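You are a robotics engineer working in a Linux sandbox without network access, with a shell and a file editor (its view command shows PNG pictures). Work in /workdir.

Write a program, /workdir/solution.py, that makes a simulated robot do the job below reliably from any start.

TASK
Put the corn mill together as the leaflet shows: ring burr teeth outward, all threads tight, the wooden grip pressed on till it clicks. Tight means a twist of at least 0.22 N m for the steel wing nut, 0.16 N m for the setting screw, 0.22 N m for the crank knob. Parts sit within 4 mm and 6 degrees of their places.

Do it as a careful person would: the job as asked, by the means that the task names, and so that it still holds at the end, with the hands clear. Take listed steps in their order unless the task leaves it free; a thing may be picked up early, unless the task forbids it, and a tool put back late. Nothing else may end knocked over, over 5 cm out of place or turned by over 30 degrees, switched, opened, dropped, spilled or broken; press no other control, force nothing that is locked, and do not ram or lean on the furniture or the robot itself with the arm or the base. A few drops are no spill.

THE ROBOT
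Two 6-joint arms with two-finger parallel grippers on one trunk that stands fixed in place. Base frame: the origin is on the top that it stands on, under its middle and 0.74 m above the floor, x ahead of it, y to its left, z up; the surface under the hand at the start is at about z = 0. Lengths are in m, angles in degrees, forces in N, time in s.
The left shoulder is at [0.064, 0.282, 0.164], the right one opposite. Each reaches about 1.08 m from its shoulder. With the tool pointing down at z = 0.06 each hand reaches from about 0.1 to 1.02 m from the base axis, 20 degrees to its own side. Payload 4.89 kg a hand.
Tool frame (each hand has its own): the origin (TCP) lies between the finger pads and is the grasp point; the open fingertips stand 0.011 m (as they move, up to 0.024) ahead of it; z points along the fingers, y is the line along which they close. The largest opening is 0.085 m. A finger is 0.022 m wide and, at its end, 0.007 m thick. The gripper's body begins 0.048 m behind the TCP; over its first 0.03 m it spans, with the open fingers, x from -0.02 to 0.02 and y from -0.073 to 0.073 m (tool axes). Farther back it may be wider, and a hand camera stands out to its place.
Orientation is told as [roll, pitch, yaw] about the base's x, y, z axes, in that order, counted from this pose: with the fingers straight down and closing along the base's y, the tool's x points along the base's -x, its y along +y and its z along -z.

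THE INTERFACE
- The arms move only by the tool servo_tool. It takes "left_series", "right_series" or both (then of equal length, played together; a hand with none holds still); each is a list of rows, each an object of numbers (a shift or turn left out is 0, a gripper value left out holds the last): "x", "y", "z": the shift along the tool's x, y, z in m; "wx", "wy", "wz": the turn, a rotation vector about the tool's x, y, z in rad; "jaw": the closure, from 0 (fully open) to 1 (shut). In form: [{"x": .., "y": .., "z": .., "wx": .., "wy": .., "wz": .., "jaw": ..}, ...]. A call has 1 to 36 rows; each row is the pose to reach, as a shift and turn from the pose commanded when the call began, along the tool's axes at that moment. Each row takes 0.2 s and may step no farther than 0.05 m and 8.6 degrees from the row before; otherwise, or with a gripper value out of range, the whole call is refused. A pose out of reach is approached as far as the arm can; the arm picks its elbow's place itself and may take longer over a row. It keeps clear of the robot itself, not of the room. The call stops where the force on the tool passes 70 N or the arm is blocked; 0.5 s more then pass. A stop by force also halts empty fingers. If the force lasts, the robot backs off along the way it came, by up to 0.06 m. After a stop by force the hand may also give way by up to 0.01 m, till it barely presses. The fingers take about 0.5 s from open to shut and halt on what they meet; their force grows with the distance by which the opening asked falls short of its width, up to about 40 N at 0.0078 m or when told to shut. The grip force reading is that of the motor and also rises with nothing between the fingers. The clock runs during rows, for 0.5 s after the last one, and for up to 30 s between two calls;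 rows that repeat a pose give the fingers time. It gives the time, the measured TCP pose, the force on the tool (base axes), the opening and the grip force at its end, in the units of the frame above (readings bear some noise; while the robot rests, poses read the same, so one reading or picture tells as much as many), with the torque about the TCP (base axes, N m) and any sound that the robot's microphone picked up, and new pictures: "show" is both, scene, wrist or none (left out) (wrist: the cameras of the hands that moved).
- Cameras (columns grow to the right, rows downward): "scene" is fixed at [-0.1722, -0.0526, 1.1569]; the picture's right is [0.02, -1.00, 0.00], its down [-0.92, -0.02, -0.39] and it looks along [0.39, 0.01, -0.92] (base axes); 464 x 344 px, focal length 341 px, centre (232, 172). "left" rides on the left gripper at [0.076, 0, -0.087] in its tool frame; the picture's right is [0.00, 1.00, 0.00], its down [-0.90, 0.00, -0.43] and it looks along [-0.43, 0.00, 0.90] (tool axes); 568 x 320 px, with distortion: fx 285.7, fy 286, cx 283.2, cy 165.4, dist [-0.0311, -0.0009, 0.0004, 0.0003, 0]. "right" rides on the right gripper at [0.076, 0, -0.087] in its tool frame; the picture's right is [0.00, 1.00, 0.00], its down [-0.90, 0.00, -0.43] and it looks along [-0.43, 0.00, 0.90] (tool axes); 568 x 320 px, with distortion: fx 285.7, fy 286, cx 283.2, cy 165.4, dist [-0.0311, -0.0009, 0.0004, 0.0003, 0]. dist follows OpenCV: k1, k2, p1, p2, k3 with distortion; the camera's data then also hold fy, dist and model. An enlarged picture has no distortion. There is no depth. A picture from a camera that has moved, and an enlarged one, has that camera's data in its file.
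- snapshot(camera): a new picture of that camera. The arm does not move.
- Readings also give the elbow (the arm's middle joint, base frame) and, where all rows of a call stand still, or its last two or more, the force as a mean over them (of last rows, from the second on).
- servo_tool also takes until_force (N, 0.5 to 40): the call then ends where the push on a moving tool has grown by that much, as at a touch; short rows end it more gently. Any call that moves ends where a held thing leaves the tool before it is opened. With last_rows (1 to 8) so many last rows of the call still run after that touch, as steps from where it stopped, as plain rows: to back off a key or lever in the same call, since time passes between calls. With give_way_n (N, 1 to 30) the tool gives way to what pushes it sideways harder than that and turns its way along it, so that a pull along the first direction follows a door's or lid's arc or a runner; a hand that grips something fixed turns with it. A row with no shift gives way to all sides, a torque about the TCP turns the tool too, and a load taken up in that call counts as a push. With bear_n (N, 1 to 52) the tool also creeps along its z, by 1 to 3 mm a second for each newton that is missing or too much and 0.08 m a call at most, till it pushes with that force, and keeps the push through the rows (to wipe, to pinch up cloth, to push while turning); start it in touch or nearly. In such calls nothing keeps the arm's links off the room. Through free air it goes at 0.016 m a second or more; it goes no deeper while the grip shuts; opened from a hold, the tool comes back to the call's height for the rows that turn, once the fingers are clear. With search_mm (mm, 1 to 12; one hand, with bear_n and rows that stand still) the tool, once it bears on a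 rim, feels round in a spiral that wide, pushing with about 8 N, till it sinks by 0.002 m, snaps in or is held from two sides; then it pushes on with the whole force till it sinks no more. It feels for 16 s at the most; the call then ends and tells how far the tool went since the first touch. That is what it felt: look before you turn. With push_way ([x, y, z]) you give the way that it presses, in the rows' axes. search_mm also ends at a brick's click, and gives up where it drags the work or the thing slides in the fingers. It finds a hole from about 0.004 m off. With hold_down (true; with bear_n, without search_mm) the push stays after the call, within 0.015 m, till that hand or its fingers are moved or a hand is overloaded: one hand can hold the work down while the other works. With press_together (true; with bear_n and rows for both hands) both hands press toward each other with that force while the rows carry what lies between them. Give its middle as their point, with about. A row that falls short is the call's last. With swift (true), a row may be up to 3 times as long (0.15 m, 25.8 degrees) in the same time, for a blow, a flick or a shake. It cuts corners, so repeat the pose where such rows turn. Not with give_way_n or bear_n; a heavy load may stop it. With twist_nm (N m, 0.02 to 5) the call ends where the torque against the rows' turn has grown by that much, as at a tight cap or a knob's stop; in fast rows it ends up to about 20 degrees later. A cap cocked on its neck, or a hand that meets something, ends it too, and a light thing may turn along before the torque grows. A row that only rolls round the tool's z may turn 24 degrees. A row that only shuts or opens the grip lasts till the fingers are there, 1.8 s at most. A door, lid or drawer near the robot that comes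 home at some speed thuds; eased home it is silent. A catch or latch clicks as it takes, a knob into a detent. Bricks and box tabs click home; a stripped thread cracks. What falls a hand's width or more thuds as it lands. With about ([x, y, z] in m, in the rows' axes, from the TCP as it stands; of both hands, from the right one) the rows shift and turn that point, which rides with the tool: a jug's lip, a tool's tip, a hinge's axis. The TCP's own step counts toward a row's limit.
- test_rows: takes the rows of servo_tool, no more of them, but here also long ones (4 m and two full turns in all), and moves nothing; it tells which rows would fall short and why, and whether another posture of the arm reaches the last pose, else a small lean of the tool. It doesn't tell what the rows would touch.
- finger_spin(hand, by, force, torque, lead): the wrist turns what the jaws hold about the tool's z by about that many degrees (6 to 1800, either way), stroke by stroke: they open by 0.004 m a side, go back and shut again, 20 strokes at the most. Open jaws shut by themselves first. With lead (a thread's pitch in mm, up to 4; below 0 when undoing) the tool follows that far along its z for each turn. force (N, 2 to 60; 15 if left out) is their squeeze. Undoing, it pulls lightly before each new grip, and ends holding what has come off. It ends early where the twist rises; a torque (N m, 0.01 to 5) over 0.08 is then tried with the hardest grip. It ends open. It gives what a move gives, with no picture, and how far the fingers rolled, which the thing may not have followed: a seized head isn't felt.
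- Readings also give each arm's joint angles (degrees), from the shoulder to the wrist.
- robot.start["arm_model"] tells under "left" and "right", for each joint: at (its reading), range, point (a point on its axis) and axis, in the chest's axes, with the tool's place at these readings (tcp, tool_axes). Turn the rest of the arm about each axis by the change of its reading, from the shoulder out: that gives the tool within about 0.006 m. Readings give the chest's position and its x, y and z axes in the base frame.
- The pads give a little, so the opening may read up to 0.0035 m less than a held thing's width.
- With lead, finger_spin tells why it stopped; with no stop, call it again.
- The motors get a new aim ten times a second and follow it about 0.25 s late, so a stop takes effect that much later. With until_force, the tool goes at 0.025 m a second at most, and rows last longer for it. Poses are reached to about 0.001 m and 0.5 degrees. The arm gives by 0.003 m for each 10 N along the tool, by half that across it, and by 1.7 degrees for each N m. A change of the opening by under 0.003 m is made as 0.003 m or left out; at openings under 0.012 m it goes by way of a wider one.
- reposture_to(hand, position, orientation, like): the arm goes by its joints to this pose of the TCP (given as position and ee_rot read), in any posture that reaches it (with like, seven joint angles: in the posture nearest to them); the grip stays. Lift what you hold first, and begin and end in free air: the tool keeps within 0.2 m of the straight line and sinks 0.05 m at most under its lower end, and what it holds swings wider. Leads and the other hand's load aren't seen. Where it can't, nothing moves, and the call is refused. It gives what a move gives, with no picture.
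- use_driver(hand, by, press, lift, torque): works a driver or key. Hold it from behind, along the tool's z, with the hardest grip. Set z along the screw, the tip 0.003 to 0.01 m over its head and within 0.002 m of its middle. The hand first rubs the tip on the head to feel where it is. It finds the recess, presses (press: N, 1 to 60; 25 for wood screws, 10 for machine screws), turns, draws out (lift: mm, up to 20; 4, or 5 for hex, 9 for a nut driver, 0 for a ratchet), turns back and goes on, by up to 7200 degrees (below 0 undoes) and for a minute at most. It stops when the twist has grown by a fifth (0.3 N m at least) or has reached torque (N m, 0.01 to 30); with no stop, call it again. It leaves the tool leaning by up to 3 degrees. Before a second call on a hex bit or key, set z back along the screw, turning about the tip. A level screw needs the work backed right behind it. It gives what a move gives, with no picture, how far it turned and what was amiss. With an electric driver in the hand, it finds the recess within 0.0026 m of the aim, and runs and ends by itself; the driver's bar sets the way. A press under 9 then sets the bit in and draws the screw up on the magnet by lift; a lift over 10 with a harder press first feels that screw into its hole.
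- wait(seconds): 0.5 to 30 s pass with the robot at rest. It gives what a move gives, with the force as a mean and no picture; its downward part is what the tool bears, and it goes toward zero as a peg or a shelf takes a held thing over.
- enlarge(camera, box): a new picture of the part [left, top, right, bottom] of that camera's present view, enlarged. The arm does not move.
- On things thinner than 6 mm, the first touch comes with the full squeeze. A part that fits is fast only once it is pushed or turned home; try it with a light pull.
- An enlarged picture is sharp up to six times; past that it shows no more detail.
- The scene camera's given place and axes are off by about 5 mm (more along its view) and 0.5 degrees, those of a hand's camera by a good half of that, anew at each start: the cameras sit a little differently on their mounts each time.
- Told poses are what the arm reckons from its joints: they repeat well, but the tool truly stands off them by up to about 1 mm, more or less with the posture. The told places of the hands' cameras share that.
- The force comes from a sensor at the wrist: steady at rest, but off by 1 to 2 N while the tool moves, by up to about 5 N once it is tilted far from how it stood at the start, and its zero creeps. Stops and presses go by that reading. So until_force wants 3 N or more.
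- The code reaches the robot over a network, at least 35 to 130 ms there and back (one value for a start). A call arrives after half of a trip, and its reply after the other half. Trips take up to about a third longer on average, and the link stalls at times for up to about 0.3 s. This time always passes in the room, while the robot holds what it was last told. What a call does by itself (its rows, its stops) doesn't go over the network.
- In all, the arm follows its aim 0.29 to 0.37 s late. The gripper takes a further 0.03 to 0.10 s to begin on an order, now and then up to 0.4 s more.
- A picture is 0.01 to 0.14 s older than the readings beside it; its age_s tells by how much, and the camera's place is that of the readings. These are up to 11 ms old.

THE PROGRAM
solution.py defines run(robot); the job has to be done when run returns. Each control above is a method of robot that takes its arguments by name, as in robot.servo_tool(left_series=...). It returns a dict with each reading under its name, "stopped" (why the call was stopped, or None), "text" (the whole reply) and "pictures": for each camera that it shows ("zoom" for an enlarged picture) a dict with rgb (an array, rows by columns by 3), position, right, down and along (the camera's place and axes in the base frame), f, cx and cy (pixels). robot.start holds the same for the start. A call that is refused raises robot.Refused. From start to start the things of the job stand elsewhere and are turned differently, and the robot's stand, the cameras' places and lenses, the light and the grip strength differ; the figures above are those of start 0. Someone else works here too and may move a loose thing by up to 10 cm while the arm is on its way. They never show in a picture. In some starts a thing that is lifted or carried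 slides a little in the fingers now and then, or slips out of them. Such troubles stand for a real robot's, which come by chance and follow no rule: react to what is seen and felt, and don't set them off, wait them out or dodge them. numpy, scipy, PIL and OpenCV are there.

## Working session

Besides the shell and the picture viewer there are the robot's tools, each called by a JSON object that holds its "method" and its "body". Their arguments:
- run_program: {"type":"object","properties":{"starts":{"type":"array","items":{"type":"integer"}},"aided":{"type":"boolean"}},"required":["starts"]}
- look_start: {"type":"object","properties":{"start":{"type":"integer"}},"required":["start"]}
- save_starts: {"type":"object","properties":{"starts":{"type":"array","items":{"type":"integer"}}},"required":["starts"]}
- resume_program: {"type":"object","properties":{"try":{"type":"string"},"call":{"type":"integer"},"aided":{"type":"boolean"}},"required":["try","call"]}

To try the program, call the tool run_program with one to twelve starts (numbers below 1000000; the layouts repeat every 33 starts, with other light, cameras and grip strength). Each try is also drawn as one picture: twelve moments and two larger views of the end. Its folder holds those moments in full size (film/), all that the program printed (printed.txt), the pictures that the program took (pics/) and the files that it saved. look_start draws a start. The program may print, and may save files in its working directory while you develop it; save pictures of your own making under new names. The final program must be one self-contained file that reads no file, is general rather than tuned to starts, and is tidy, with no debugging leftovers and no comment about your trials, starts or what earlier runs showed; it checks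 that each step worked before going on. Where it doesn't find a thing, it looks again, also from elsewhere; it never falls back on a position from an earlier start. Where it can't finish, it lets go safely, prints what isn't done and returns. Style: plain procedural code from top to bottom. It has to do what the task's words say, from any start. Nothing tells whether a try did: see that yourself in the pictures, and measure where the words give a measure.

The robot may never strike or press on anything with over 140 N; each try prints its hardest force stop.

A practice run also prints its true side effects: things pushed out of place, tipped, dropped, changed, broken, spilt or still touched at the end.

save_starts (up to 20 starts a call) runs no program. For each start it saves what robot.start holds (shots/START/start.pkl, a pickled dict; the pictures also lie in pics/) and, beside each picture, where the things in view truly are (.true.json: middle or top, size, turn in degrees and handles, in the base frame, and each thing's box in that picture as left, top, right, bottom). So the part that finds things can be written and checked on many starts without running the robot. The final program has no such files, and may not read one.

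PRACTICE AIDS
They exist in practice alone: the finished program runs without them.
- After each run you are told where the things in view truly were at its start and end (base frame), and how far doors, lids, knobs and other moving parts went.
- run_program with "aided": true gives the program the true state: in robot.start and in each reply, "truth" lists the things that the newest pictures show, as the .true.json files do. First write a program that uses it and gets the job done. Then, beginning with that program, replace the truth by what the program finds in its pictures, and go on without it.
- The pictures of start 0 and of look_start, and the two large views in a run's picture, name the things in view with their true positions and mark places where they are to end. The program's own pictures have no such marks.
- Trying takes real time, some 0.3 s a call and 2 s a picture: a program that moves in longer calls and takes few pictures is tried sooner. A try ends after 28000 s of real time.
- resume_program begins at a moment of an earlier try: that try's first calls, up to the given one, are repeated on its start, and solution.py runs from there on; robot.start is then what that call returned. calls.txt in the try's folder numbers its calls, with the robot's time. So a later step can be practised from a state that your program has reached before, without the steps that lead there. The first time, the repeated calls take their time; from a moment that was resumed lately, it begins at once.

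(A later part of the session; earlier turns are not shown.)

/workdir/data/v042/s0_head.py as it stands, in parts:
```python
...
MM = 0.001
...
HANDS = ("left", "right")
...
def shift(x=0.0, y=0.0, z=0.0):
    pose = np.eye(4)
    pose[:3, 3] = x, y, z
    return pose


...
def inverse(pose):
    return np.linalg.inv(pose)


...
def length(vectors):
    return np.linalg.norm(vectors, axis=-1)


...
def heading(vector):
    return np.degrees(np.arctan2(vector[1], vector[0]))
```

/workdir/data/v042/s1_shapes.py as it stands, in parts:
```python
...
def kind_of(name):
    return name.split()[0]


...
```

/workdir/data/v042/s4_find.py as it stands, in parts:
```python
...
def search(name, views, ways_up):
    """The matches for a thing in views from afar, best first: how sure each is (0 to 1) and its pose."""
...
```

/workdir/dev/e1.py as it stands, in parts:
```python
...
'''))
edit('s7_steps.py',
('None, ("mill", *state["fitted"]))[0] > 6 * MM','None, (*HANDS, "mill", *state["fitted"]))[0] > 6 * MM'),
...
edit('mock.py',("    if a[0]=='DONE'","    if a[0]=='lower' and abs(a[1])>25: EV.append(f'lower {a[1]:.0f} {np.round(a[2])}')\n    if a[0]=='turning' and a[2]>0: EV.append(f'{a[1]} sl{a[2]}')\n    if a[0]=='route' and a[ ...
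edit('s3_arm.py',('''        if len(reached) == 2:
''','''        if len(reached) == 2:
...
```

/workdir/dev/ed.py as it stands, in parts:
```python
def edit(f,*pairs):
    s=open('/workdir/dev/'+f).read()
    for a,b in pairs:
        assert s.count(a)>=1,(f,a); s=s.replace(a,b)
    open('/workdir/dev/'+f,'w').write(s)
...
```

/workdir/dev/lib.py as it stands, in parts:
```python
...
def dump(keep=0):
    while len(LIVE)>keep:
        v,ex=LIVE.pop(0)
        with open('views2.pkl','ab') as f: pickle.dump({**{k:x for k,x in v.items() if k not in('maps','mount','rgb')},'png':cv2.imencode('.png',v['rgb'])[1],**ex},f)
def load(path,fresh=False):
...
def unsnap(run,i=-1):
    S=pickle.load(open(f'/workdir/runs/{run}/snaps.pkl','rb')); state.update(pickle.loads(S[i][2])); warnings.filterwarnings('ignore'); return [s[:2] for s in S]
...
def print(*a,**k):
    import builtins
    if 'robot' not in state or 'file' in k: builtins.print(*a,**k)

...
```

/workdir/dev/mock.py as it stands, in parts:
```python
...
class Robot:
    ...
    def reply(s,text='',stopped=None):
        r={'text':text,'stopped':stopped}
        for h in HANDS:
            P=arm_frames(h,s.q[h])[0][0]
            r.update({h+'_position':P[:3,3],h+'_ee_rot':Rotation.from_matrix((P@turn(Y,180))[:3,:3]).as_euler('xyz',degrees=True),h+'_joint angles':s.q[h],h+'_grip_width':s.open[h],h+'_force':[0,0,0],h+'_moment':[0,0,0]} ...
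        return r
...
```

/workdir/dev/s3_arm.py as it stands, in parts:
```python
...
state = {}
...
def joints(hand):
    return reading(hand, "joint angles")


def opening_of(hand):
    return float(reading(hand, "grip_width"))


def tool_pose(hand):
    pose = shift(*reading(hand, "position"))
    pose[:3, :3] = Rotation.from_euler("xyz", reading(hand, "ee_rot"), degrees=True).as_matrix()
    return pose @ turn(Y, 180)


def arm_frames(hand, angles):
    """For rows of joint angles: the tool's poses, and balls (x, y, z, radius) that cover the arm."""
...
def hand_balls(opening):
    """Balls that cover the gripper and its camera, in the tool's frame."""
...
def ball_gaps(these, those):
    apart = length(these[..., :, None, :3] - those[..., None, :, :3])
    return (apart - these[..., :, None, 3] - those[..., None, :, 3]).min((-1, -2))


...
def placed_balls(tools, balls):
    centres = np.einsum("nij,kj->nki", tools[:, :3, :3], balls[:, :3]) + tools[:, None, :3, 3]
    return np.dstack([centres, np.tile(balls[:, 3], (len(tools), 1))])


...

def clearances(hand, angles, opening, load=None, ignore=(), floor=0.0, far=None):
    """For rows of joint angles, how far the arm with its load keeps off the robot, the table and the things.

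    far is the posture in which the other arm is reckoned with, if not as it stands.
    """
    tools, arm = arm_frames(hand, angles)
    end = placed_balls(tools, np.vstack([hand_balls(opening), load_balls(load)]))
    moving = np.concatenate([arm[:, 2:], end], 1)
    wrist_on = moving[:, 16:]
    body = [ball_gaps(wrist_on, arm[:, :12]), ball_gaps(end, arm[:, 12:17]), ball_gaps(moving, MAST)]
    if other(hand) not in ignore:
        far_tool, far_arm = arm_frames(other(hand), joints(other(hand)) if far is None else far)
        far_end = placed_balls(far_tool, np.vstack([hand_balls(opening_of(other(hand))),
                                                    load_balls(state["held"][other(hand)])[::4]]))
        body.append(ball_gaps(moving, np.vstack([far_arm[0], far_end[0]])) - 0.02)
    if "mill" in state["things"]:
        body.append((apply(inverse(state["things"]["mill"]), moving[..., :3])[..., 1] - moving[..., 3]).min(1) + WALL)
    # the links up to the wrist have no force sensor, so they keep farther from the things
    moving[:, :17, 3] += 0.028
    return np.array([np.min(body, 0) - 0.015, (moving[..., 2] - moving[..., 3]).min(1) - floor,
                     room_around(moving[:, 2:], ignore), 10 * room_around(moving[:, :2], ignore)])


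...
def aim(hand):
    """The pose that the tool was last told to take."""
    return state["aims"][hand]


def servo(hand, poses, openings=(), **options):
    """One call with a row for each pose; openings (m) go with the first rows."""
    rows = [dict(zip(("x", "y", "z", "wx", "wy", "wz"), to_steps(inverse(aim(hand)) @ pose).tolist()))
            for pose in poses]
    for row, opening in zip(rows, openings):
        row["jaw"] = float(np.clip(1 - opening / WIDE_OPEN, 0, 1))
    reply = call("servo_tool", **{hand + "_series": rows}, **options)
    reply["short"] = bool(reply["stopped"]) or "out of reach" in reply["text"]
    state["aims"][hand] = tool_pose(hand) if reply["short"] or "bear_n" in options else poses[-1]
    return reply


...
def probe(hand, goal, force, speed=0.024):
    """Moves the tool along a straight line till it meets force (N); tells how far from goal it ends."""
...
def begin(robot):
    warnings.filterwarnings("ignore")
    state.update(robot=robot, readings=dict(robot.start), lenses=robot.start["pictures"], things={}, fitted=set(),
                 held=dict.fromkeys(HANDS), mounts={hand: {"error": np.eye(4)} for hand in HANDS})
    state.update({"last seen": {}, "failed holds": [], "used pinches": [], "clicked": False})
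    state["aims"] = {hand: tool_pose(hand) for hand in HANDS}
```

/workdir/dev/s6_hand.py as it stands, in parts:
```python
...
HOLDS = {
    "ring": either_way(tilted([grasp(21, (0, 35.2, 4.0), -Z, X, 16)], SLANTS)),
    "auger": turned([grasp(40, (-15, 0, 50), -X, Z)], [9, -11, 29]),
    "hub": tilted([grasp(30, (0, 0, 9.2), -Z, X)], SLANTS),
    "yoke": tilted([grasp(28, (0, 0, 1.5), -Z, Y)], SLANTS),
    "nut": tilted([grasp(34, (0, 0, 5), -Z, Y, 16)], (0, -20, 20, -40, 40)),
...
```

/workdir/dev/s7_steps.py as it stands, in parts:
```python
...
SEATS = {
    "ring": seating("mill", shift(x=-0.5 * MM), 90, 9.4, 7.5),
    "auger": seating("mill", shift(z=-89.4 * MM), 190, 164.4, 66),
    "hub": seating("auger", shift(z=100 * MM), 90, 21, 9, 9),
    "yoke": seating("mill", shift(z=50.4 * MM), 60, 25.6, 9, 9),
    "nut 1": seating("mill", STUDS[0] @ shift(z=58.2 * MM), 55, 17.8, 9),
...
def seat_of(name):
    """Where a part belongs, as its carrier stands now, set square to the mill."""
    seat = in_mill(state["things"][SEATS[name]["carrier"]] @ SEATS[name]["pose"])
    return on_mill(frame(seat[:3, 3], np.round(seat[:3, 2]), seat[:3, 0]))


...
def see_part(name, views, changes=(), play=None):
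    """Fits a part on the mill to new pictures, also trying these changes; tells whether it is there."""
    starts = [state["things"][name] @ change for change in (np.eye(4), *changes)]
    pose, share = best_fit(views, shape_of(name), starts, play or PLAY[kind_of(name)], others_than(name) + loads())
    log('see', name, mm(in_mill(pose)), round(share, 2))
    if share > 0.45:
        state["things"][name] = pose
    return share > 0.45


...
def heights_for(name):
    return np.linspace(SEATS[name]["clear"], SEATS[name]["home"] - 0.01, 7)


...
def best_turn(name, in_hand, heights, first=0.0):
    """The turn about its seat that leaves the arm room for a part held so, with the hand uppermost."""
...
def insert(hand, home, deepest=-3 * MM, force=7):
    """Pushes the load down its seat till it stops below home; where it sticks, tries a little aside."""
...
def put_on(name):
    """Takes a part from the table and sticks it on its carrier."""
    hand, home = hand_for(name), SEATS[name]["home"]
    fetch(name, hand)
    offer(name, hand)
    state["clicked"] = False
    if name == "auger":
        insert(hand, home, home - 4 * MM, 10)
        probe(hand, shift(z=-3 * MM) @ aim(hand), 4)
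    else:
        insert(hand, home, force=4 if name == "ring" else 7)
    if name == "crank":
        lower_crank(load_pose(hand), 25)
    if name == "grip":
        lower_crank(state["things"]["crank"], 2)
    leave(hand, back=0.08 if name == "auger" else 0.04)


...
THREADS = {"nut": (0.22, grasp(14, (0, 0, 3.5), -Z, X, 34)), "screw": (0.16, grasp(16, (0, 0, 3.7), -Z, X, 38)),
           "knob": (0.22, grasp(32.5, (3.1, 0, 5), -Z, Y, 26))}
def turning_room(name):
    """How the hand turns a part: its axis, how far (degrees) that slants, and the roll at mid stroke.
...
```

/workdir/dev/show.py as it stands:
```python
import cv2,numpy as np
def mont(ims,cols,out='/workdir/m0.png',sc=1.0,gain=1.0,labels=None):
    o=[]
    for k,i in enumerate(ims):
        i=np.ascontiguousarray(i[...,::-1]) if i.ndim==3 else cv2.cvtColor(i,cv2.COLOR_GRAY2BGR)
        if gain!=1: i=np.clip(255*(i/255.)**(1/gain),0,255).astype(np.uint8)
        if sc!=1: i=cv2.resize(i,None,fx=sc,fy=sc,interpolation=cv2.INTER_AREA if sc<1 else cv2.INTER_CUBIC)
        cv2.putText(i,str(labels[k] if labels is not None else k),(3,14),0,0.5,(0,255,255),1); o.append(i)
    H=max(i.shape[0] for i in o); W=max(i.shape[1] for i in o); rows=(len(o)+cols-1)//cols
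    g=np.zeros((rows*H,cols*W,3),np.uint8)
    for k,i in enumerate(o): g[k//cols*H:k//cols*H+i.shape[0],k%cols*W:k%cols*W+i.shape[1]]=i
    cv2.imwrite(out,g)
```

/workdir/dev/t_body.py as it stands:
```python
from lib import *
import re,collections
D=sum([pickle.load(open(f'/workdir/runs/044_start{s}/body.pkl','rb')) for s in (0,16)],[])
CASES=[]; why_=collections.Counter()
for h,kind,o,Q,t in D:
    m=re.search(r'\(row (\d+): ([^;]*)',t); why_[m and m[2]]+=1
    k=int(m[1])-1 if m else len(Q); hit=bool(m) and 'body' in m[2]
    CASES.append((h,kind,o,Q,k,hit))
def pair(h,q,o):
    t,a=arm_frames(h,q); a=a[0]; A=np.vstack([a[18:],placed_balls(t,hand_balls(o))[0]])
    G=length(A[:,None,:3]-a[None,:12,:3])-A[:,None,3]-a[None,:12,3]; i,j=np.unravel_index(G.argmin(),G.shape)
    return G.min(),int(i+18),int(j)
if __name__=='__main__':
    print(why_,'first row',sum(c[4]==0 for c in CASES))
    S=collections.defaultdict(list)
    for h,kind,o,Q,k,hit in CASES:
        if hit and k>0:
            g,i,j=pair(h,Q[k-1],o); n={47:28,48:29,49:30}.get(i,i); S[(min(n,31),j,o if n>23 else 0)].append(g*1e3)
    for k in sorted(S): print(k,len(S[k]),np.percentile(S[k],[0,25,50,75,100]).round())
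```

```bash
cd /workdir; cat dev/lib.py; grep -n "TROUBLE\|meet the" runs/043_start115/log.txt | cut -c1-260 | head -30
```

```text
"""dev: loads the source pieces into one namespace"""
import glob,os,pickle
for _f in sorted(glob.glob('/workdir/dev/s[0-9]*_*.py')): exec(compile(open(_f).read(),_f,'exec'),globals())
from show import mont
np.set_printoptions(precision=4,suppress=True,linewidth=200)
def old_views(name):
    M={h:{'error':np.eye(4)} for h in HANDS}; out=[]
    for v in pickle.load(open(f'/workdir/data/{name}.pkl','rb')):
        T=frame(v['position'],v['along'],v['right']); tool=shift(*v['tool'][0]); tool[:3,:3]=v['tool'][1]
        out.append(dict(rgb=v['rgb'],told=T,f=v['f'],centre=np.array([v['cx'],v['cy']])-0.5,mount=M[v['hand']],maps={},fingers=[],tag=v['tag'],hand=v['hand'],tool=tool,truth=v['truth']))
    return out,M
def overlay(view,things,others=(),sc=1,gain=1.3):
    im=np.clip(255*(view['rgb']/255.)**(1/gain),0,255).astype(np.uint8)
    im=cv2.resize(im,None,fx=sc,fy=sc,interpolation=cv2.INTER_CUBIC)
    for k,(shape,pose) in enumerate(things):
        _,px,_=visible_edges(view,shape,pose,list(others)+[t for j,t in enumerate(things) if j!=k])
        for u in (px+0.5)*sc-0.5:
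            x,y=int(round(u[0])),int(round(u[1])); im[y:y+1+(sc>1),x:x+1+(sc>1)]=(0,0,255) if k%2==0 else (255,0,255)
    return im
def geofit(views,make,g,pose,play,mounts=(),fixed=(),others=(),widths=(2,1.5,1,0.7,0.5,0.4,0.3,0.3),prior=2.0):
    g=dict(g); names=[n for n in g if n not in fixed]
    play=np.r_[play,[3,3,3,.4,.4,.4]*len(mounts)]
    stiff=np.r_[(np.maximum(play,1e-4)*np.resize([MM]*3+[np.pi/180]*3,len(play)))**-2,np.ones(len(names))/prior**2]
    for width in widths:
        terms=[]
        for v in views:
            eye=camera_pose(v)[:3,3]; ps=pixel_size(v,pose[:3,3]); sp=2.5*ps; le=apply(inverse(pose),eye); shape=make(**g)
            P,D=edge_points(shape,le,sp); W=apply(pose,P); px=project(v,W)
            keep=in_picture(v,px)&~hidden(W,eye,[(shape,pose),*others,*v['fingers']])
            if keep.sum()<3: continue
            al=unit(project(v,apply(pose,P+1e-4*D))-px); nr=(al[:,::-1]*[1,-1])[keep]; px=px[keep]
            sl=[project(v,apply(n,P[keep])) for n in small_motions(pose)]
            for m in mounts: sl+=[project(v,W[keep],n) if m is v['mount'] else px for n in small_motions(camera_pose(v))]
            for n in names:
                for e in (1e-5,-1e-5):
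                    P2,_=edge_points(make(**{**g,n:g[n]+e}),le,sp)
                    if len(P2)==len(P) and np.abs(P2-P).max()<1e-6: break
                else: P2=P
                sl.append(px+(project(v,apply(pose,P2[keep]))-px)*np.sign(e))
            J=((np.array(sl)-px)*nr).sum(2).T/1e-5; spread=max(width*MM/ps,0.8)
            terms.append((J,spread,*edge_candidates(v,px,nr,2*spread)))
        step=np.zeros(len(stiff))
        for _ in range(8):
            A=np.diag(stiff); b=0*stiff; res=[]
            for J,spread,off,w in terms:
                w=w*np.exp(-0.5*((off-(J@step)[:,None])/spread)**2); tot=w.sum(1); tg=(w*off).sum(1)/(tot+1e-9); tr=tot/(tot+.15)/(2*spread)**2
                A+=J.T@(J*tr[:,None]); b+=J.T@(tr*tg); res.append(round(float((tot/(tot+.15)*1.15).mean()),2))
            step=np.linalg.solve(A,b)
        pose=pose@from_steps(step[:6])
        for i,m in enumerate(mounts): m['error']=m['error']@from_steps(step[6+6*i:12+6*i])
        for n,d in zip(names,step[len(play):]): g[n]+=d
    print({n:round(float(x),2) for n,x in g.items()}); print('found',res,'at',pose[:3,3],'x',pose[:3,0],'z',pose[:3,2])
    for m in mounts: s=to_steps(m['error']); print('mount',np.round(s[:3]*1000,2),np.round(np.degrees(s[3:]),3))
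    return g,pose
SHORT={'ring burr':'ring','mill auger':'auger','hub burr':'hub','mill yoke':'yoke','corn mill crank':'crank','corn hopper':'hopper','setting screw':'screw','crank knob':'knob','leaflet':'leaflet','steel wing nut':'nut','crank grip':'grip','screw block':'block'}
LOG=[]; LIVE=[]; TRUTH={}; NCALL=[0]
_picture=picture; _call=call
class Spy:
    def __init__(s,robot): s.r=robot; s.start=robot.start; s.Refused=robot.Refused
    def __getattr__(s,control): return lambda **k: spied(s.r,control,**k)
def spied(robot,control,**k):
    if time.time()-T0>LIMIT[0]: raise RuntimeError('dev time limit')
    r=getattr(robot,control)(**k); NCALL[0]+=1
    ex=[l for l in r['text'].split('\n') if not l.startswith(('left_','right_','chest','time_s','stops so far','hardest press')) and 'joints allow' not in l and 'times; it has' not in l and 'as much as was asked' not in l and 'torque grew' not in l]
    F=max([length(r[h+'_force']) for h in HANDS if h+'_force' in r],default=0)
    if F>28: ex.append(f"force {F:.0f} {[r.get(h+'_force') for h in HANDS]} {[r.get(h+'_position') for h in HANDS]} {[r.get(h+'_grip_width') for h in HANDS]}")
    if ex: log('  call',NCALL[0],control,{a:b for a,b in k.items() if not isinstance(b,list)},ex)
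    return r
import time; T0=time.time(); LIMIT=[4200]
def log(*a):
    if 'robot' not in state: return print(*a) if os.environ.get('V') else None
    if a[0] in('DONE','TROUBLE','found'): a=(*a,f"wall {time.time()-T0:.0f} cpu {time.process_time():.0f} MB {__import__('resource').getrusage(0).ru_maxrss//1024} robot {state['readings'].get('time_s',0):.0f}")
    with open('log.txt','a') as f: print(f"[{NCALL[0]} {state['readings'].get('time_s',0):.0f}s]",*a,file=f)
def picture(hand,target,radius):
    v=_picture(hand,target,radius); v['id']=NCALL[0]
    tr=state['readings'].get('truth'); v['truth']=tr
    for t in tr or []: TRUTH[(SHORT.get(t['name'],t['name']),tuple(t['centre']))]=t
    LIVE.append((v,{'hand':hand,'error':v['mount']['error'].copy(),'things':dict(state['things']),'held':dict(state['held']),'fitted':set(state['fitted']),'tool':tool_pose(hand),'joints':{h:joints(h) for h in HANDS}}))
    dump(2)
    return v
def dump(keep=0):
    while len(LIVE)>keep:
        v,ex=LIVE.pop(0)
        with open('views2.pkl','ab') as f: pickle.dump({**{k:x for k,x in v.items() if k not in('maps','mount','rgb')},'png':cv2.imencode('.png',v['rgb'])[1],**ex},f)
def load(path,fresh=False):
    M={h:{'error':np.eye(4)} for h in HANDS}
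    if '/' not in path:
        L=[]; T={}
        with open(f'/workdir/runs/{path}/views2.pkl','rb') as f:
            while f.peek(1): L.append(pickle.load(f))
    else: L,T=pickle.load(open(path,'rb'))
    for v in L: v.update(rgb=cv2.imdecode(v['png'],1),maps={},mount=M[v['hand']] if fresh else {'error':v['error']})
    return L,T,M
def edit(f,*pairs):
    s=open('/workdir/dev/'+f).read()
    for a,b in pairs:
        assert s.count(a)>=1,(f,a); s=s.replace(a,b)
    open('/workdir/dev/'+f,'w').write(s)
def swap(f,start,end,new):
    s=open('/workdir/dev/'+f).read(); a=s.index(start); b=s.index(end,a+1) if end else len(s); open('/workdir/dev/'+f,'w').write(s[:a]+new+s[b:])
def mm(T):
    s=to_steps(T); return f"({s[0]*1e3:.2f} {s[1]*1e3:.2f} {s[2]*1e3:.2f} | {np.degrees(s[3]):.2f} {np.degrees(s[4]):.2f} {np.degrees(s[5]):.2f})"
MID={'auger':(0,0,27.7),'grip':(0,0,35.5),'screw':(0,0,-4),'crank':(-46.5,0,30),'ring':(0,0,4.6),'hub':(0,0,14.5),'yoke':(0,0,9.5),'nut':(0,0,9),'knob':(0,0,10),'hopper':(0,0,45),'block':(0,0,18),'leaflet':(0,0,133)}
def check_things():
    out=[]
    for n in THINGS[1:]:
        if n not in state['things']: out.append(n+' MISSING'); continue
        k=kind_of(n); c=apply(state['things'][n],np.array(MID[k])*MM)
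        e=min([length(c[:2]-t['centre'][:2])*1e3 for (kk,_),t in TRUTH.items() if kk==k],default=-1); out.append(f'{k[:3]} {e:.0f}')
    log('found',' '.join(out))
log_things=check_things
def save(tag):
    """checkpoint: resume at the logged call number"""
    call('wait',seconds=0.5)
    for m in state['mounts'].values():
        for v in m['views']: v['maps']={}
    os.makedirs('/workdir/data/ck',exist_ok=True)
    pickle.dump(({k:x for k,x in state.items() if k!='robot'},NCALL[0]),open(f"/workdir/data/ck/{tag}.pkl",'wb')); log('CHECKPOINT',tag,os.getcwd(),NCALL[0])
def restore(robot,tag):
    s,NCALL[0]=pickle.load(open(f'/workdir/data/ck/{tag}.pkl','rb')); state.update(s,robot=robot); state['readings'].update(robot.start); warnings.filterwarnings('ignore')
    log('resumed',[mm(inverse(aim(h))@tool_pose(h)) for h in HANDS])
def truth_in_mill(*kinds):
    for t in state['readings'].get('truth') or []:
        if SHORT[t['name']] in kinds: log('   truth',SHORT[t['name']],np.round(apply(inverse(state['things']['mill']),t['centre'])*1e3,1),t['yaw'],t['tilt'])
def log_truth(name):
    for t in state['readings'].get('truth') or []:
        if SHORT[t['name']]==kind_of(name): log('   truth',name,t['centre'],t['yaw'],t['tilt'])
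def spy(h,target,r=0.08,*kinds):
    v=picture(h,target,r); truth_in_mill(*kinds); return v
SNAPS=[]
def snap(tag=''):
    SNAPS.append((tag,NCALL[0],pickle.dumps({**{k:x for k,x in state.items() if k not in('robot','mounts','lenses','readings')},'readings':{k:x for k,x in state['readings'].items() if k!='pictures'}})))
    pickle.dump(SNAPS,open('snaps.pkl','wb'))
def unsnap(run,i=-1):
    S=pickle.load(open(f'/workdir/runs/{run}/snaps.pkl','rb')); state.update(pickle.loads(S[i][2])); warnings.filterwarnings('ignore'); return [s[:2] for s in S]
_init=Trouble.__init__
def _ti(self,*a):
    _init(self,*a)
    if 'robot' in state: snap(str(a[0]))
Trouble.__init__=_ti
def why(hand,angles,opening=None,load='held'):
    opening=opening_of(hand) if opening is None else opening; load=state['held'][hand] if load=='held' else load
    tools,arm=arm_frames(hand,angles); end=placed_balls(tools,np.vstack([hand_balls(opening),load_balls(load)])); moving=np.concatenate([arm[:,2:],end],1)
    r={'self1':ball_gaps(moving[:,16:],arm[:,:12])[0]-.015,'self2':ball_gaps(end,arm[:,12:17])[0]-.015,'mast':ball_gaps(moving,MAST)[0]-.015,'floor':(moving[...,2]-moving[...,3]).min(),
       'other':ball_gaps(moving[0],all_balls(other(hand),joints(other(hand)),opening_of(other(hand))))-.035}
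    for n in state['things']: r[n]=room_around(moving[:,2:],[m for m in state['things'] if m!=n])[0]
    r['under']=10*room_around(arm[:,2:4]+[0,0,0,.02])[0]
    return ' '.join(f'{k} {v*1e3:.0f}' for k,v in sorted(r.items(),key=lambda kv:kv[1])[:3])

_see_part=see_part; _see_load=see_load
def see_part(name,*a,**k):
    r=_see_part(name,*a,**k); truth_in_mill(kind_of(name)); return r
def see_load(hand,*a):
    truth_in_mill(kind_of(state['held'][hand][0])); return _see_load(hand,*a)
_run=run
def run(robot):
    import traceback
    try: _run(Spy(robot))
    except Exception: log('CRASH',traceback.format_exc())
    finally: dump()
def print(*a,**k):
    import builtins
    if 'robot' not in state or 'file' in k: builtins.print(*a,**k)

def pics(run):
    """views rebuilt from the pictures of a clean run"""
    import json
    M={h:{'error':np.eye(4),'views':[]} for h in HANDS}; out=[]
    calls=[int(l.split()[0]) for l in open(f'/workdir/runs/{run}/calls.txt') if 'enlarge' in l]
    for f,n in zip(sorted(glob.glob(f'/workdir/runs/{run}/pics/*_zoom.json'),key=lambda f:int(os.path.basename(f).split('_')[0])),calls):
        j=json.load(open(f)); T=frame(j['position'],j['along'],j['right']); tool=T@inverse(CAMERA)
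        out.append(dict(rgb=cv2.imread(f[:-4]+'png')[...,::-1].copy(),told=T,f=j['f'],centre=np.array([j['cx'],j['cy']])-.5,mount={'error':np.eye(4)},maps={},robot=MAST,fingers=[(finger_shape(.085),tool)],tool=tool,id=n,file=os.path.basename(f)[:-5]))
    return out
74:[167 377s] TROUBLE it found no way there; nothing moved wall 448 cpu 48 MB 326 robot 377
252:[495 1067s] TROUBLE the screw has slipped out of the fingers wall 1156 cpu 89 MB 326 robot 1067
337:[665 1480s]   call 665 servo_tool {} ["left hand out of reach, approached as far as the arm can: row 12 (row 12: the arm would meet the robot's body; short by 0.004 m and 4.0 degrees)"]
338:[666 1483s]   call 666 servo_tool {} ["left hand out of reach, approached as far as the arm can: row 3 (row 3: the arm would meet the robot's body; short by 0.002 m and 3.0 degrees)"]
339:[667 1485s]   call 667 servo_tool {} ["left hand out of reach, approached as far as the arm can: row 3 (row 3: the arm would meet the robot's body; short by 0.003 m and 3.0 degrees)"]
340:[667 1486s] TROUBLE the left arm falls short of its goal wall 1602 cpu 126 MB 326 robot 1486
347:[697 1559s]   call 697 servo_tool {} ["left hand out of reach, approached as far as the arm can: row 16 (row 16: the arm would meet the robot's body; short by 0.007 m and 5.0 degrees)"]
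348:[698 1563s]   call 698 servo_tool {} ["left hand out of reach, approached as far as the arm can: row 2 (row 2: the arm would meet the robot's body; short by 0.004 m and 3.0 degrees)"]
349:[699 1564s]   call 699 servo_tool {} ["left hand out of reach, approached as far as the arm can: row 2 (row 2: the arm would meet the robot's body; short by 0.005 m and 4.0 degrees)"]
350:[699 1565s] TROUBLE the left arm falls short of its goal wall 1683 cpu 142 MB 326 robot 1565
357:[727 1631s]   call 727 servo_tool {} ["left hand out of reach, approached as far as the arm can: row 17 (row 17: the arm would meet the robot's body; short by 0.006 m and 5.0 degrees)"]
358:[728 1635s]   call 728 servo_tool {} ["left hand out of reach, approached as far as the arm can: row 2 (row 2: the arm would meet the robot's body; short by 0.004 m and 3.0 degrees)"]
359:[729 1636s]   call 729 servo_tool {} ["left hand out of reach, approached as far as the arm can: row 2 (row 2: the arm would meet the robot's body; short by 0.004 m and 3.0 degrees)"]
360:[729 1637s] TROUBLE the left arm falls short of its goal wall 1753 cpu 156 MB 326 robot 1637
367:[757 1704s]   call 757 servo_tool {} ["left hand out of reach, approached as far as the arm can: row 16 (row 16: the arm would meet the robot's body; short by 0.007 m and 5.0 degrees)"]
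368:[758 1708s]   call 758 servo_tool {} ["left hand out of reach, approached as far as the arm can: row 2 (row 2: the arm would meet the robot's body; short by 0.004 m and 3.0 degrees)"]
369:[759 1709s]   call 759 servo_tool {} ["left hand out of reach, approached as far as the arm can: row 2 (row 2: the arm would meet the robot's body; short by 0.004 m and 4.0 degrees)"]
370:[759 1710s] TROUBLE the left arm falls short of its goal wall 1828 cpu 171 MB 326 robot 1710
377:[786 1773s]   call 786 servo_tool {} ["left hand out of reach, approached as far as the arm can: row 17 (row 17: the arm would meet the robot's body; short by 0.007 m and 5.0 degrees)"]
378:[787 1777s]   call 787 servo_tool {} ["left hand out of reach, approached as far as the arm can: row 2 (row 2: the arm would meet the robot's body; short by 0.005 m and 4.0 degrees)"]
379:[788 1778s]   call 788 servo_tool {} ["left hand out of reach, approached as far as the arm can: row 2 (row 2: the arm would meet the robot's body; short by 0.005 m and 4.0 degrees)"]
380:[788 1779s] TROUBLE the left arm falls short of its goal wall 1898 cpu 183 MB 326 robot 1779
387:[816 1847s]   call 816 servo_tool {} ["left hand out of reach, approached as far as the arm can: row 16 (row 16: the arm would meet the robot's body; short by 0.007 m and 5.0 degrees)"]
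388:[817 1851s]   call 817 servo_tool {} ["left hand out of reach, approached as far as the arm can: row 2 (row 2: the arm would meet the robot's body; short by 0.004 m and 3.0 degrees)"]
389:[818 1852s]   call 818 servo_tool {} ["left hand out of reach, approached as far as the arm can: row 2 (row 2: the arm would meet the robot's body; short by 0.004 m and 4.0 degrees)"]
390:[818 1853s] TROUBLE the left arm falls short of its goal wall 1976 cpu 198 MB 326 robot 1853
397:[846 1919s]   call 846 servo_tool {} ["left hand out of reach, approached as far as the arm can: row 16 (row 16: the arm would meet the robot's body; short by 0.006 m and 5.0 degrees)"]
398:[847 1923s]   call 847 servo_tool {} ["left hand out of reach, approached as far as the arm can: row 2 (row 2: the arm would meet the robot's body; short by 0.004 m and 3.0 degrees)"]
399:[848 1924s]   call 848 servo_tool {} ["left hand out of reach, approached as far as the arm can: row 2 (row 2: the arm would meet the robot's body; short by 0.005 m and 4.0 degrees)"]
400:[848 1925s] TROUBLE the left arm falls short of its goal wall 2051 cpu 212 MB 326 robot 1925
```

```bash
cd /workdir/dev; python t.py
```

```text
48 48
[ 79.7 205.6  58.4  95.7 -90.2  80.9  78.6  46.6 -12.9  -7.1  -4.5  11.7 -13.1  -4.3  -0.   -1.    1.7  -0.4]
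[-19.5 -13.6  -6.1   0.1   4.3   6.5   9.3]
(0, 3, 0.02) 111 [-18.  -4.  -0.   2.   6.]
(0, 3, 0.085) 88 [-14.  -1.   0.   3.   8.]
(0, 4, 0.02) 103 [-20.  -2.   1.   3.   7.]
(0, 4, 0.085) 84 [-14.  -3.  -0.   2.   8.]
(0, 7, 0.02) 19 [-13.  -2.  -0.   3.   8.]
(0, 7, 0.085) 120 [-17.  -2.   0.   2.   8.]
(0, 8, 0.02) 143 [-18.  -3.  -1.   3.   9.]
(0, 8, 0.085) 41 [-9.  2.  2.  4.  8.]
(1, 7, 0.02) 6 [-5. -3. -2.  2.  8.]
(1, 7, 0.085) 10 [-9. -6. -2.  2.  4.]
(1, 9, 0.02) 37 [-10.  -2.   0.   3.   6.]
(1, 9, 0.085) 43 [-11.  -4.   1.   4.   7.]
(2, 4, 0.085) 5 [1. 1. 1. 2. 5.]
(3, 0, 0.02) 13 [-3. -1. -1.  1.  5.]
(3, 0, 0.085) 13 [-2. -1. -0.  1.  7.]
(3, 3, 0.02) 8 [-12.  -2.  -0.   2.   3.]
(3, 4, 0.02) 33 [-10.  -1.   0.   1.   6.]
(3, 4, 0.085) 23 [-3. -1.  1.  2.  4.]
(3, 7, 0.085) 37 [-4. -1.  0.  1.  4.]
(3, 8, 0.02) 18 [-14.  -7.  -3.  -2.   1.]
(3, 8, 0.085) 14 [1. 2. 3. 4. 5.]
```

```bash
cd /workdir/dev; cat > t2.py <<'E'
from t_body import *
from scipy.optimize import least_squares
def G(h,q,o):
    t,a=arm_frames(h,q); a=a[0]; A=np.vstack([a[18:],placed_balls(t,hand_balls(o))[0]])
    return length(A[:,None,:3]-a[None,:12,:3])-A[:,None,3]-a[None,:12,3]
B=[c for c in CASES if c[5] and c[4]>0]
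L=np.array([G(h,(Q[k-1]+Q[k])/2,o) for h,kind,o,Q,k,hit in B])*1e3-15
grp=np.array([0,0,0,0,1,1,2,3,4,5]+([6,7,8]+[9]*16)*2); bg=np.array([0,1,1,2,3,3,3,3,3,4,4,4])
def model(p): return L-p[:10][grp][:,None]-p[10:][bg]
def res(p): return np.r_[model(p).min((1,2)),0.3*p]
def rep(p):
    e=res(np.array(p,float))[:len(L)]; print(np.round(p,1),np.percentile(e,[0,2,10,50,90,98,100]).round(1))
    for kind in('level','down'): print('  ',kind,np.percentile(e[[b[1]==kind for b in B]],[0,2,10,50,90,98,100]).round(1))
rep(np.zeros(15))
r=least_squares(res,np.zeros(15),loss='soft_l1',f_scale=3); rep(r.x)
p=np.zeros(15); p[3]=12; rep(p)
p[4]=-10; rep(p)
p[13]=12; p[0]=-12; rep(p)
S=unsnap('043_start115',2); print(S[2]); q=joints('left'); g=G('left',q,opening_of('left'))*1e3-15; print(q,g.min(),np.unravel_index(g.argmin(),g.shape))
for pp in (r.x,p): print((g-pp[:10][grp][:,None]-pp[10:][bg]).min())
E
python t2.py; cd ..; grep -l "meet the" runs/0[34]*/log.txt | xargs grep -c "meet the"
```

```text
[0. 0. 0. 0. 0. 0. 0. 0. 0. 0. 0. 0. 0. 0. 0.] [-30.  -19.  -15.4  -3.8   8.3  13.1  19.1]
   level [-22.9 -18.8 -16.7  -6.2   4.5  12.1  14.9]
   down [-30.  -19.1 -11.    0.1   9.1  14.5  19.1]
[-9.   1.7 -0.  13.4 -8.8 -0.   0.   0.1  2.9  1.3  1.9 -3.5 -4.7  7.9  0. ] [-21.1 -12.7  -6.7  -0.3   8.2  13.1  16.8]
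   level [-21.1 -13.8  -6.9  -1.9   3.4   6.   10.1]
   down [-17.6 -11.3  -6.3   3.2  10.6  14.2  16.8]
[ 0.  0.  0. 12.  0.  0.  0.  0.  0.  0.  0.  0.  0.  0.  0.] [-30.  -19.4 -15.6  -4.5   6.2  10.3  14.8]
   level [-23.  -19.5 -16.8  -7.   -0.5   1.9  10.8]
   down [-30.  -19.1 -11.2  -0.4   8.1  11.4  14.8]
[  0.   0.   0.  12. -10.   0.   0.   0.   0.   0.   0.   0.   0.   0.   0.] [-23.  -14.7  -9.7  -2.2   6.9  10.8  14.8]
   level [-23.  -16.2 -10.5  -5.3   0.9   6.6  10.8]
   down [-20.  -13.1  -6.6   1.9   8.4  11.4  14.8]
[-12.   0.   0.  12. -10.   0.   0.   0.   0.   0.   0.   0.   0.  12.   0.] [-23.  -14.7  -9.7  -2.5   6.3  10.4  14.8]
   level [-23.  -16.2 -10.6  -5.4   0.1   2.4   6.6]
   down [-20.  -13.1  -7.    1.8   8.2  11.4  14.8]
('the left arm falls short of its goal', 667)
[-56.2   4.6   0.  146.9  63.8  52.8 107.9] 16.73724195804703 (np.int64(7), np.int64(3))
7.974724392994218
4.737241958047029
runs/030_start1/log.txt:19
runs/032_start1/log.txt:15
runs/038_start39/log.txt:2
runs/040_start71/log.txt:1
runs/042_start25/log.txt:1
runs/042_start29/log.txt:3
runs/042_start55/log.txt:7
runs/042_start62/log.txt:3
runs/043_start115/log.txt:30
runs/043_start25/log.txt:1
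runs/043_start28/log.txt:1
runs/043_start95/log.txt:3
runs/044_start0/log.txt:11
runs/044_start16/log.txt:12
```

```bash
cd /workdir; python - <<'E'
import re,glob,collections,numpy as np
S=collections.defaultdict(list); H=collections.defaultdict(list)
for f in glob.glob('runs/04[0-3]_*/log.txt')+glob.glob('runs/038_*/log.txt'):
    L=open(f).read().split('\n'); last={}
    for l in L:
        m=re.match(r'\[.*?\] see (\w+)( \d)? \(.*\) ([\d.]+)',l)
        if m: last[m[1]]=float(m[3])
        m=re.match(r'\[.*?\] sits (\w+)( \d)? \((\S+) (\S+) (\S+)',l)
        if m: S[m[1]].append(last[m[1]]); H[m[1]].append(float(m[5]))
for k in S: print(k,len(S[k]),np.sort(S[k])[:6],np.median(S[k]),'h',np.sort(H[k])[:5],np.sort(H[k])[-5:])
E
sed -n 18,45p runs/043_start115/log.txt | cut -c1-220; grep -h -A3 "load ring" runs/04[0-3]_*/log.txt | grep push | awk '{print $6}' | sort -n | tr '\n' ' '
```

```text
ring 47 [0.52 0.8  0.81 0.82 0.83 0.84] 0.87 h [-5.76  0.08  0.11  0.17  0.18] [1.02 1.11 1.17 1.32 1.6 ]
auger 47 [0.7  0.71 0.72 0.72 0.73 0.74] 0.78 h [-0.47 -0.38 -0.35 -0.29 -0.27] [0.2  0.27 0.3  0.41 2.06]
hub 47 [0.82 0.83 0.83 0.84 0.85 0.85] 0.89 h [-1.93 -0.57 -0.47 -0.33 -0.29] [0.61 0.73 1.55 6.56 7.25]
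yoke 47 [0.79 0.84 0.86 0.86 0.86 0.86] 0.89 h [-0.22 -0.06 -0.    0.04  0.09] [0.59 0.6  0.6  0.68 0.79]
nut 94 [0.5  0.51 0.56 0.59 0.59 0.6 ] 0.67 h [-0.3  -0.27 -0.26 -0.25 -0.24] [0.98 0.99 0.99 1.1  1.68]
screw 46 [0.72 0.73 0.76 0.77 0.77 0.78] 0.81 h [-1.27 -1.15 -1.12 -0.75 -0.65] [0.74 0.79 0.98 1.06 1.12]
crank 62 [0.67 0.69 0.7  0.71 0.72 0.73] 0.81 h [-3.19 -2.79 -2.77 -2.73 -2.66] [11.92 11.93 11.93 11.95 12.15]
knob 43 [0.59 0.61 0.62 0.62 0.62 0.63] 0.66 h [-2.45 -2.35 -2.09 -2.   -1.96] [-1.04 -0.75 -0.65 -0.54  0.61]
grip 42 [0.81 0.85 0.85 0.85 0.88 0.89] 0.93 h [-8.74 -6.59 -5.11 -4.64 -4.14] [1.3  1.46 1.51 1.58 2.25]
hopper 42 [0.81 0.81 0.82 0.82 0.82 0.84] 0.865 h [-0.31 -0.26 -0.08 -0.08 -0.07] [0.43 0.43 0.46 0.51 0.58]
[35 76s] note nut 2 0.28 [ 0.1917  0.3006 -0.    ] 1.0
[35 76s] found lea 2 hop 0 yok 3 cra 1 blo 1 gri 1 hub 2 ring MISSING aug 1 scr 1 kno 3 nut 2 nut 0 wall 140 cpu 23 MB 326 robot 76
[37 96s] candidate ring 0.93 [0.1438 0.1371 0.0048]
[44 108s] made out ring 0.83 [0.144  0.1371 0.0004] up 0 -3 alt None
[44 108s] teeth [[14.7, 39.4, 9.0], [0.0, 0.0, 0.0]]
[44 108s]    truth ring [0.144, 0.137, 0.005] 144.0 0
[44 108s] aside screw left up [0. 1. 0.] to [0. 1. 0.] 388
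[47 114s] close screw (0.26 -0.10 -0.44 | -0.13 0.64 -0.07) 0.8 [ 42.5  26.6   0.   96.9 116.6 103.5 117.3]
[54 125s] closed screw left 0.0396 0.04 (-0.06 0.02 -0.26 | 0.06 -0.23 -0.05) [0.4 0.3 0.4] tool [ 0.07  0.25 -0.97]
[59 137s] set down screw [ 0.38   -0.1844  0.009 ] 0.0009 [0.3 0.4 0.4]
[65 158s] close ring (0.27 1.29 -0.02 | -0.03 0.15 0.00) 0.95 [ 64.2  17.    0.  110.3 127.2  90.2   4.1]
[72 169s] closed ring right 0.0208 0.021 (0.26 -0.26 0.09 | 0.04 -0.41 -0.04) [-0.7  0.   0.6] tool [ 0. -0. -1.]
[81 194s]   anchor left (0.95 0.43 0.34 | -0.02 -0.05 0.08) 0.83
[82 194s]   anchor right (0.59 1.45 1.17 | -0.12 0.05 -0.04) 0.77
[82 194s]    truth ring [-1.   1.  93.8] -177.0 90
[82 194s] load ring (-0.07 -0.42 -0.09 | -0.68 0.16 0.01) 0.83 at (-0.82 0.09 89.54 | -0.89 -0.49 30.01)
[87 203s]   anchor left (1.04 0.21 0.42 | -0.05 0.03 0.02) 0.87
[88 203s]   anchor right (0.40 2.16 0.32 | -0.13 -0.09 -0.20) 0.68
[88 203s]    truth ring [-1.   1.6 19.3] -173.0 90
[88 203s] load ring (-0.13 0.35 -0.29 | 0.21 0.15 0.00) 0.85 at (-0.51 0.67 14.42 | 0.36 -0.16 30.01)
[89 205s] push (-0.81 0.54 6.99 | 0.36 -0.16 30.01) [-3.  -0.5 -0.8]
[96 222s]   anchor left (0.92 0.24 0.51 | -0.04 0.06 0.03) 0.88
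[97 222s]   anchor right (0.18 1.13 0.43 | -0.10 -0.17 -0.05) 0.64
[97 222s] see ring (0.64 2.47 -5.76 | -1.58 3.02 0.09) 0.52
[97 222s]    truth ring [-59.    0.7  97.9] -179.0 91
[97 222s] sits ring (1.14 2.47 -5.76 | -1.58 3.02 0.09) 3.4
[97 222s] DONE ring wall 292 cpu 35 MB 326 robot 222
[104 241s] close auger (-0.09 -0.52 -1.13 | -0.22 0.65 0.02) 0.63 [ 14.4  12.1   0.  117.6 129.7  89.3 -93.4]
1.49 2.77 3.12 3.17 3.28 3.79 4.09 4.19 4.36 4.56 4.63 4.65 4.85 4.91 5.02 5.03 5.08 5.10 5.11 5.14 5.14 5.15 5.18 5.32 5.37 5.37 5.51 5.54 5.55 5.58 5.78 5.85 6.03 6.23 6.27 6.99 
```

```bash
cd /workdir; mkdir -p data/v044; cp dev/s[0-9]*.py data/v044/; cd dev; python - <<'E'
from ed import edit, swap
edit('s3_arm.py',
('''def clearances(hand, angles,''','''def own_gaps(arm, wrist_on):
    """How far a hand keeps off its own shoulder and upper arm, by the sizes that the robot's guard gives them."""
    outer, inner = wrist_on.copy(), arm[:, :12].copy()
    outer[:, :9, 3] += np.array([-12, -12, -12, -12, 0, 0, 0, 12, -8]) * MM
    inner[:, 4:9, 3] += 12 * MM
    return ball_gaps(outer, inner)


def clearances(hand, angles,'''),
('''    wrist_on = moving[:, 16:]
    body = [ball_gaps(wrist_on, arm[:, :12]), ball_gaps''','''    body = [own_gaps(arm, moving[:, 16:]), ball_gaps'''),
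('''    # the links up to the wrist have no force''','''    # near a posture in which the robot's guard has stopped the arm, there is less room than the balls tell
    reserve = 0.015 + sum(4 * MM * np.exp(-(length(angles - posture) / 30) ** 2) for posture in state["guarded"][hand])
    # the links up to the wrist have no force'''),
('np.min(body, 0) - 0.015,','np.min(body, 0) - reserve,'),
('''    state["aims"][hand] = tool_pose(hand) if reply["short"] or "bear_n" in options else poses[-1]
''','''    state["aims"][hand] = tool_pose(hand) if reply["short"] else poses[-1]
    if "meet the robot's body" in reply["text"]:
        state["guarded"][hand].append(joints(hand))
'''),
('''    state["aims"] = {hand: tool_pose(hand) for hand in HANDS}
''','''    state["aims"] = {hand: tool_pose(hand) for hand in HANDS}
    state["guarded"] = {hand: [] for hand in HANDS}
'''))
edit('s7_steps.py',
('''    if share > 0.45:
        state["things"][name] = pose
    return share > 0.45
''','''    # the mill's own round edges go some way to mimic those of the round parts
    there = share > (0.62 if name in ("ring", "hub", "hopper") else 0.45)
    if there:
        state["things"][name] = pose
    return there
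'''),
('''    else:
        insert(hand, home, force=4 if name == "ring" else 7)
''','''    elif name == "ring":
        insert(hand, home, force=4)
        probe(hand, shift(*-2 * MM * seat_of(name)[:3, 2]) @ aim(hand), 10, 0.008)
    else:
        insert(hand, home)
'''))
E
grep -n "bear_n" s[0-9]*.py; cat t_hold.py | head -30; python -c "
import pickle; L=pickle.load(open('/workdir/data/layouts.pkl','rb')); print(list(L))"
```

```text
from drops import *
import sys,time
unsnap('035_start10')
mill=state['things']['mill']; mill[1,3]=0; lf=shift(0.677,-0.2)
state['held']=dict.fromkeys(HANDS); state['failed holds']=[]; state['fitted']=set()
state['things']={'mill':mill,'leaflet':lf}
for h in HANDS: state['readings'][h+'_joint angles']=rest_of(h); state['readings'][h+'_grip_width']=0.085
import lib
def fake_travel(h,a): state['last']=a
lib.travel=fake_travel; lib.set_down=lambda h,d:None
deg=lambda v:round(np.degrees(np.arccos(np.clip(v,-1,1))))
for kind in sys.argv[1].split(','):
    n=kind+' 1'*(kind=='nut')
    for m in takewhile(lambda m:m!=n,SEATS): state['things'][m]=seat_of(m); state['fitted'].add(m)
    for w in WAYS_UP[kind]+[(180,0)]*(kind=='ring'):
        out=[]
        for yaw in (10,130,250):
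            t0=time.time()
            state['things'][n]=shift(0.42,-0.28*side_of(hand_for(n)))@turn(Z,yaw)@resting(kind,*w)
            H=[{**h,'up':u,'cost':h['cost']+c} for h in spare_holds(n) for u,c in [best_way_up(n,inverse(as_held(n,h)),h['width'])]]; ways=[(h,x) for h in HANDS for x in [way_to_take(n,h,H)] if x]
            direct=way_to_take(n,hand_for(n),all_round(n,HOLDS[kind])+(spare_holds(n) if kind in THREADS else []),lambda hold: best_turn(n, inverse(hold['pose'])) is not None)
            if not ways: out.append(f'NONE({len(H)})'); continue
            h,x=min(ways,key=lambda e:e[1]['cost']); P=state['things'].pop(n)@x['pose']
            state['held'][h]=(n,as_held(n,x))
            try: put_aside(h,x['up']); ok=''
            except Trouble: ok='NOROOM'
            state['held'][h]=None
            out.append(f"{'D%d/%d '%(deg(-direct['pose'][2,2]),direct['width']*1e3) if direct else '-'}{h[0]} w{x['width']*1e3:.0f} pick{deg(-P[2,2])} up{deg(x['up'][2])} put{deg(-x['up']@as_held(n,x)[2,:3])} {ok} {time.time()-t0:.1f}s")
        print(kind,w,' | '.join(out))
[0, 13, 16, 17, 18, 19, 3, 5, 7, 8, 1, 6, 10, 2, 4, 9, 12, 14, 15]
```

```bash
cd /workdir/dev; cat > t3.py <<'E'
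from lib import *
import re
LAY=pickle.load(open('/workdir/data/layouts.pkl','rb'))
for f in sorted(glob.glob('/workdir/runs/04[0-3]_*/views2.pkl')):
    n=int(re.search(r'start(\d+)',f)[1])%33
    if n in LAY: continue
    with open(f,'rb') as g:
        T=None
        while g.peek(1):
            v=pickle.load(g)
            if len(v['things'])>=14 or v['held']['left'] or v['held']['right']: T=v['things']; break
    print(n,len(T)); LAY[n]=T
pickle.dump(LAY,open('/workdir/data/layouts2.pkl','wb'))
for n in sorted(LAY): M=LAY[n]['mill']; print(n,M[:2,3].round(3),round(heading(M[:3,2])+90,1),len(LAY[n]),end=' | ')
E
python t3.py
cat > t4.py <<'E'
from lib import *
import lib,sys
LAY=pickle.load(open('/workdir/data/layouts2.pkl','rb'))
unsnap('043_start115',0); state['guarded']={h:[] for h in HANDS}; state['held']=dict.fromkeys(HANDS)
new=lib.own_gaps; old=lambda arm,w: ball_gaps(w,arm[:,:12])
def check(T):
    state['things']={k:T[k] for k in('mill','leaflet')}; state['fitted']=set(); out=[]
    for n in SEATS:
        k=kind_of(n); ok=[i for i,h in enumerate(HOLDS[k]) if best_turn(n,inverse(h['pose']),heights_for(n)) is not None]
        if len(ok)<len(HOLDS[k]): out.append(f'{n}{ok}'.replace(' ',''))
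        state['things'][n]=seat_of(n); state['fitted'].add(n)
        if k in THREADS:
            try: a,s,m=turning_room(n); out.append(f'T{n[0]}{s}/{m}') if s>7 or m else 0
            except Trouble: out.append(f'NOTURN {n}')
    return ' '.join(out)
lib.snap=lambda *a:0
for n in sorted(LAY):
    lib.own_gaps=old; a=check(LAY[n]); lib.own_gaps=new; b=check(LAY[n])
    if a!=b: print(n,'old',a,'\n   new',b,flush=True)
E
OMP_NUM_THREADS=1 python t4.py
```

```text
25 14
28 14
29 14
30 14
20 14
22 14
23 14
31 14
0 [0.348 0.084] 1.0 14 | 1 [ 0.364 -0.029] 2.1 13 | 2 [0.372 0.011] -5.2 14 | 3 [0.368 0.099] -0.0 14 | 4 [0.34  0.059] -1.2 14 | 5 [0.335 0.031] -1.6 14 | 6 [ 0.347 -0.046] 0.1 13 | 7 [ 0.358 -0.035] 1.2 14 | 8 [ 0.342 -0.132] 6.8 14 | 9 [ 0.34  -0.019] 6.6 14 | 10 [0.338 0.044] -2.9 13 | 12 [ 0.351 -0.061] -1.7 13 | 13 [ 0.308 -0.027] -1.2 14 | 14 [0.337 0.068] -6.9 14 | 15 [0.313 0.032] 4.8 14 | 16 [0.335 0.073] 6.2 14 | 17 [0.319 0.005] -0.8 14 | 18 [0.347 0.078] 0.4 14 | 19 [ 0.349 -0.027] 3.5 14 | 20 [ 0.363 -0.003] -5.9 14 | 22 [ 0.35  -0.055] 0.6 14 | 23 [ 0.357 -0.13 ] 2.2 14 | 25 [ 0.352 -0.086] -3.6 14 | 28 [ 0.332 -0.171] 3.4 14 | 29 [ 0.306 -0.08 ] 1.5 14 | 30 [0.354 0.031] -3.2 14 | 31 [0.321 0.013] 3.2 14 | 6 old Tn0/50 
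   new nut2[1,2,3,4] Tn0/50
12 old nut2[1,2,3,4] Tn0/68 
   new nut2[1,2,3,4] Tn1/50
13 old nut2[1,3,4] Tn7/68 
   new nut2[1,3,4] Tn9/50
16 old crank[1,2] Tk7/-50 
   new crank[1,2] knob[2,3,4,5,6,7,8,9] Tk7/-50
22 old Tn0/50 
   new nut2[1,2,3,4] Tn0/50
25 old nut2[1,2,3,4] Tn5/68 
   new nut2[1,2,3,4] Tn7/68
```

```bash
cd /workdir/dev; (OMP_NUM_THREADS=1 timeout 550 python mock.py 0 9 > /tmp/m1.txt 2>&1 &); OMP_NUM_THREADS=1 timeout 550 python mock.py 100 107 0.008 > /tmp/m2.txt 2>&1; sleep 5; cut -c1-300 /tmp/m1.txt /tmp/m2.txt
```

```text
0 OK [ 0.35 -0.07] 52s aside yoke; rrt103; nut 2 sl9; aside grip; aside hopper
1 OK [0.34 0.1 ] 47s aside screw; aside nut 2; aside hopper; rrt106; rrt404
2 OK [ 0.32 -0.06] 40s nut 2 sl2; aside hopper; aside grip
3 OK [ 0.31 -0.08] 48s aside auger x2; nut 2 sl9; aside screw; aside hopper
4 OK [ 0.37 -0.01] 41s aside auger; aside knob; aside hopper
5 OK [0.36 0.06] 45s aside nut 2; nut 1 sl4; nut 2 sl2; screw sl5; aside hopper
6 OK [ 0.34 -0.05] 48s aside auger; aside hub; rrt131; nut 2 sl3; aside knob; aside hopper; aside crank
100 OK [0.36 0.01] 37s aside screw; rrt103; nut 1 sl4; nut 2 sl3; screw sl1; aside knob; aside hopper
101 OK [ 0.37 -0.05] 34s aside yoke; aside hopper
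102 OK [0.32 0.01] 35s aside hopper; lower 90 [-63.]; knob sl3; lower 27 [-27.]
103 OK [ 0.33 -0.08] 36s nut 2 sl15; aside hopper
104 OK [0.36 0.03] 47s nut 1 sl5; aside hopper; nut 2 sl4; screw sl7; aside knob; aside grip; drop knob 90
105 OK [0.35 0.11] 89s aside yoke; aside ring; drop hub 180; aside hub; drop hub 0; drop hub 147; aside hub; drop nut 1 0; drop nut 2 nan; aside nut 2; aside screw; rrt104; drop screw 90; aside screw; rrt103; drop screw 90; aside hopper; aside crank; drop knob 180; aside knob
106 OK [ 0.37 -0.13] 54s nut 2 sl5; rrt118; rrt163; aside grip; aside hopper; knob sl2; drop grip 90; aside grip; drop grip 90
```

```bash
cd /workdir; sleep 60; tail -n 2 /tmp/m1.txt | cut -c1-300; cp data/sol_dev.py solution.py; cat solution.py
```

```text
6 OK [ 0.34 -0.05] 48s aside auger; aside hub; rrt131; nut 2 sl3; aside knob; aside hopper; aside crank
7 OK [0.35 0.08] 51s aside hopper; aside auger; nut 1 sl4; nut 2 sl2; screw sl5; rrt110
import sys; sys.path.insert(0,'/workdir/dev')
from lib import run
```

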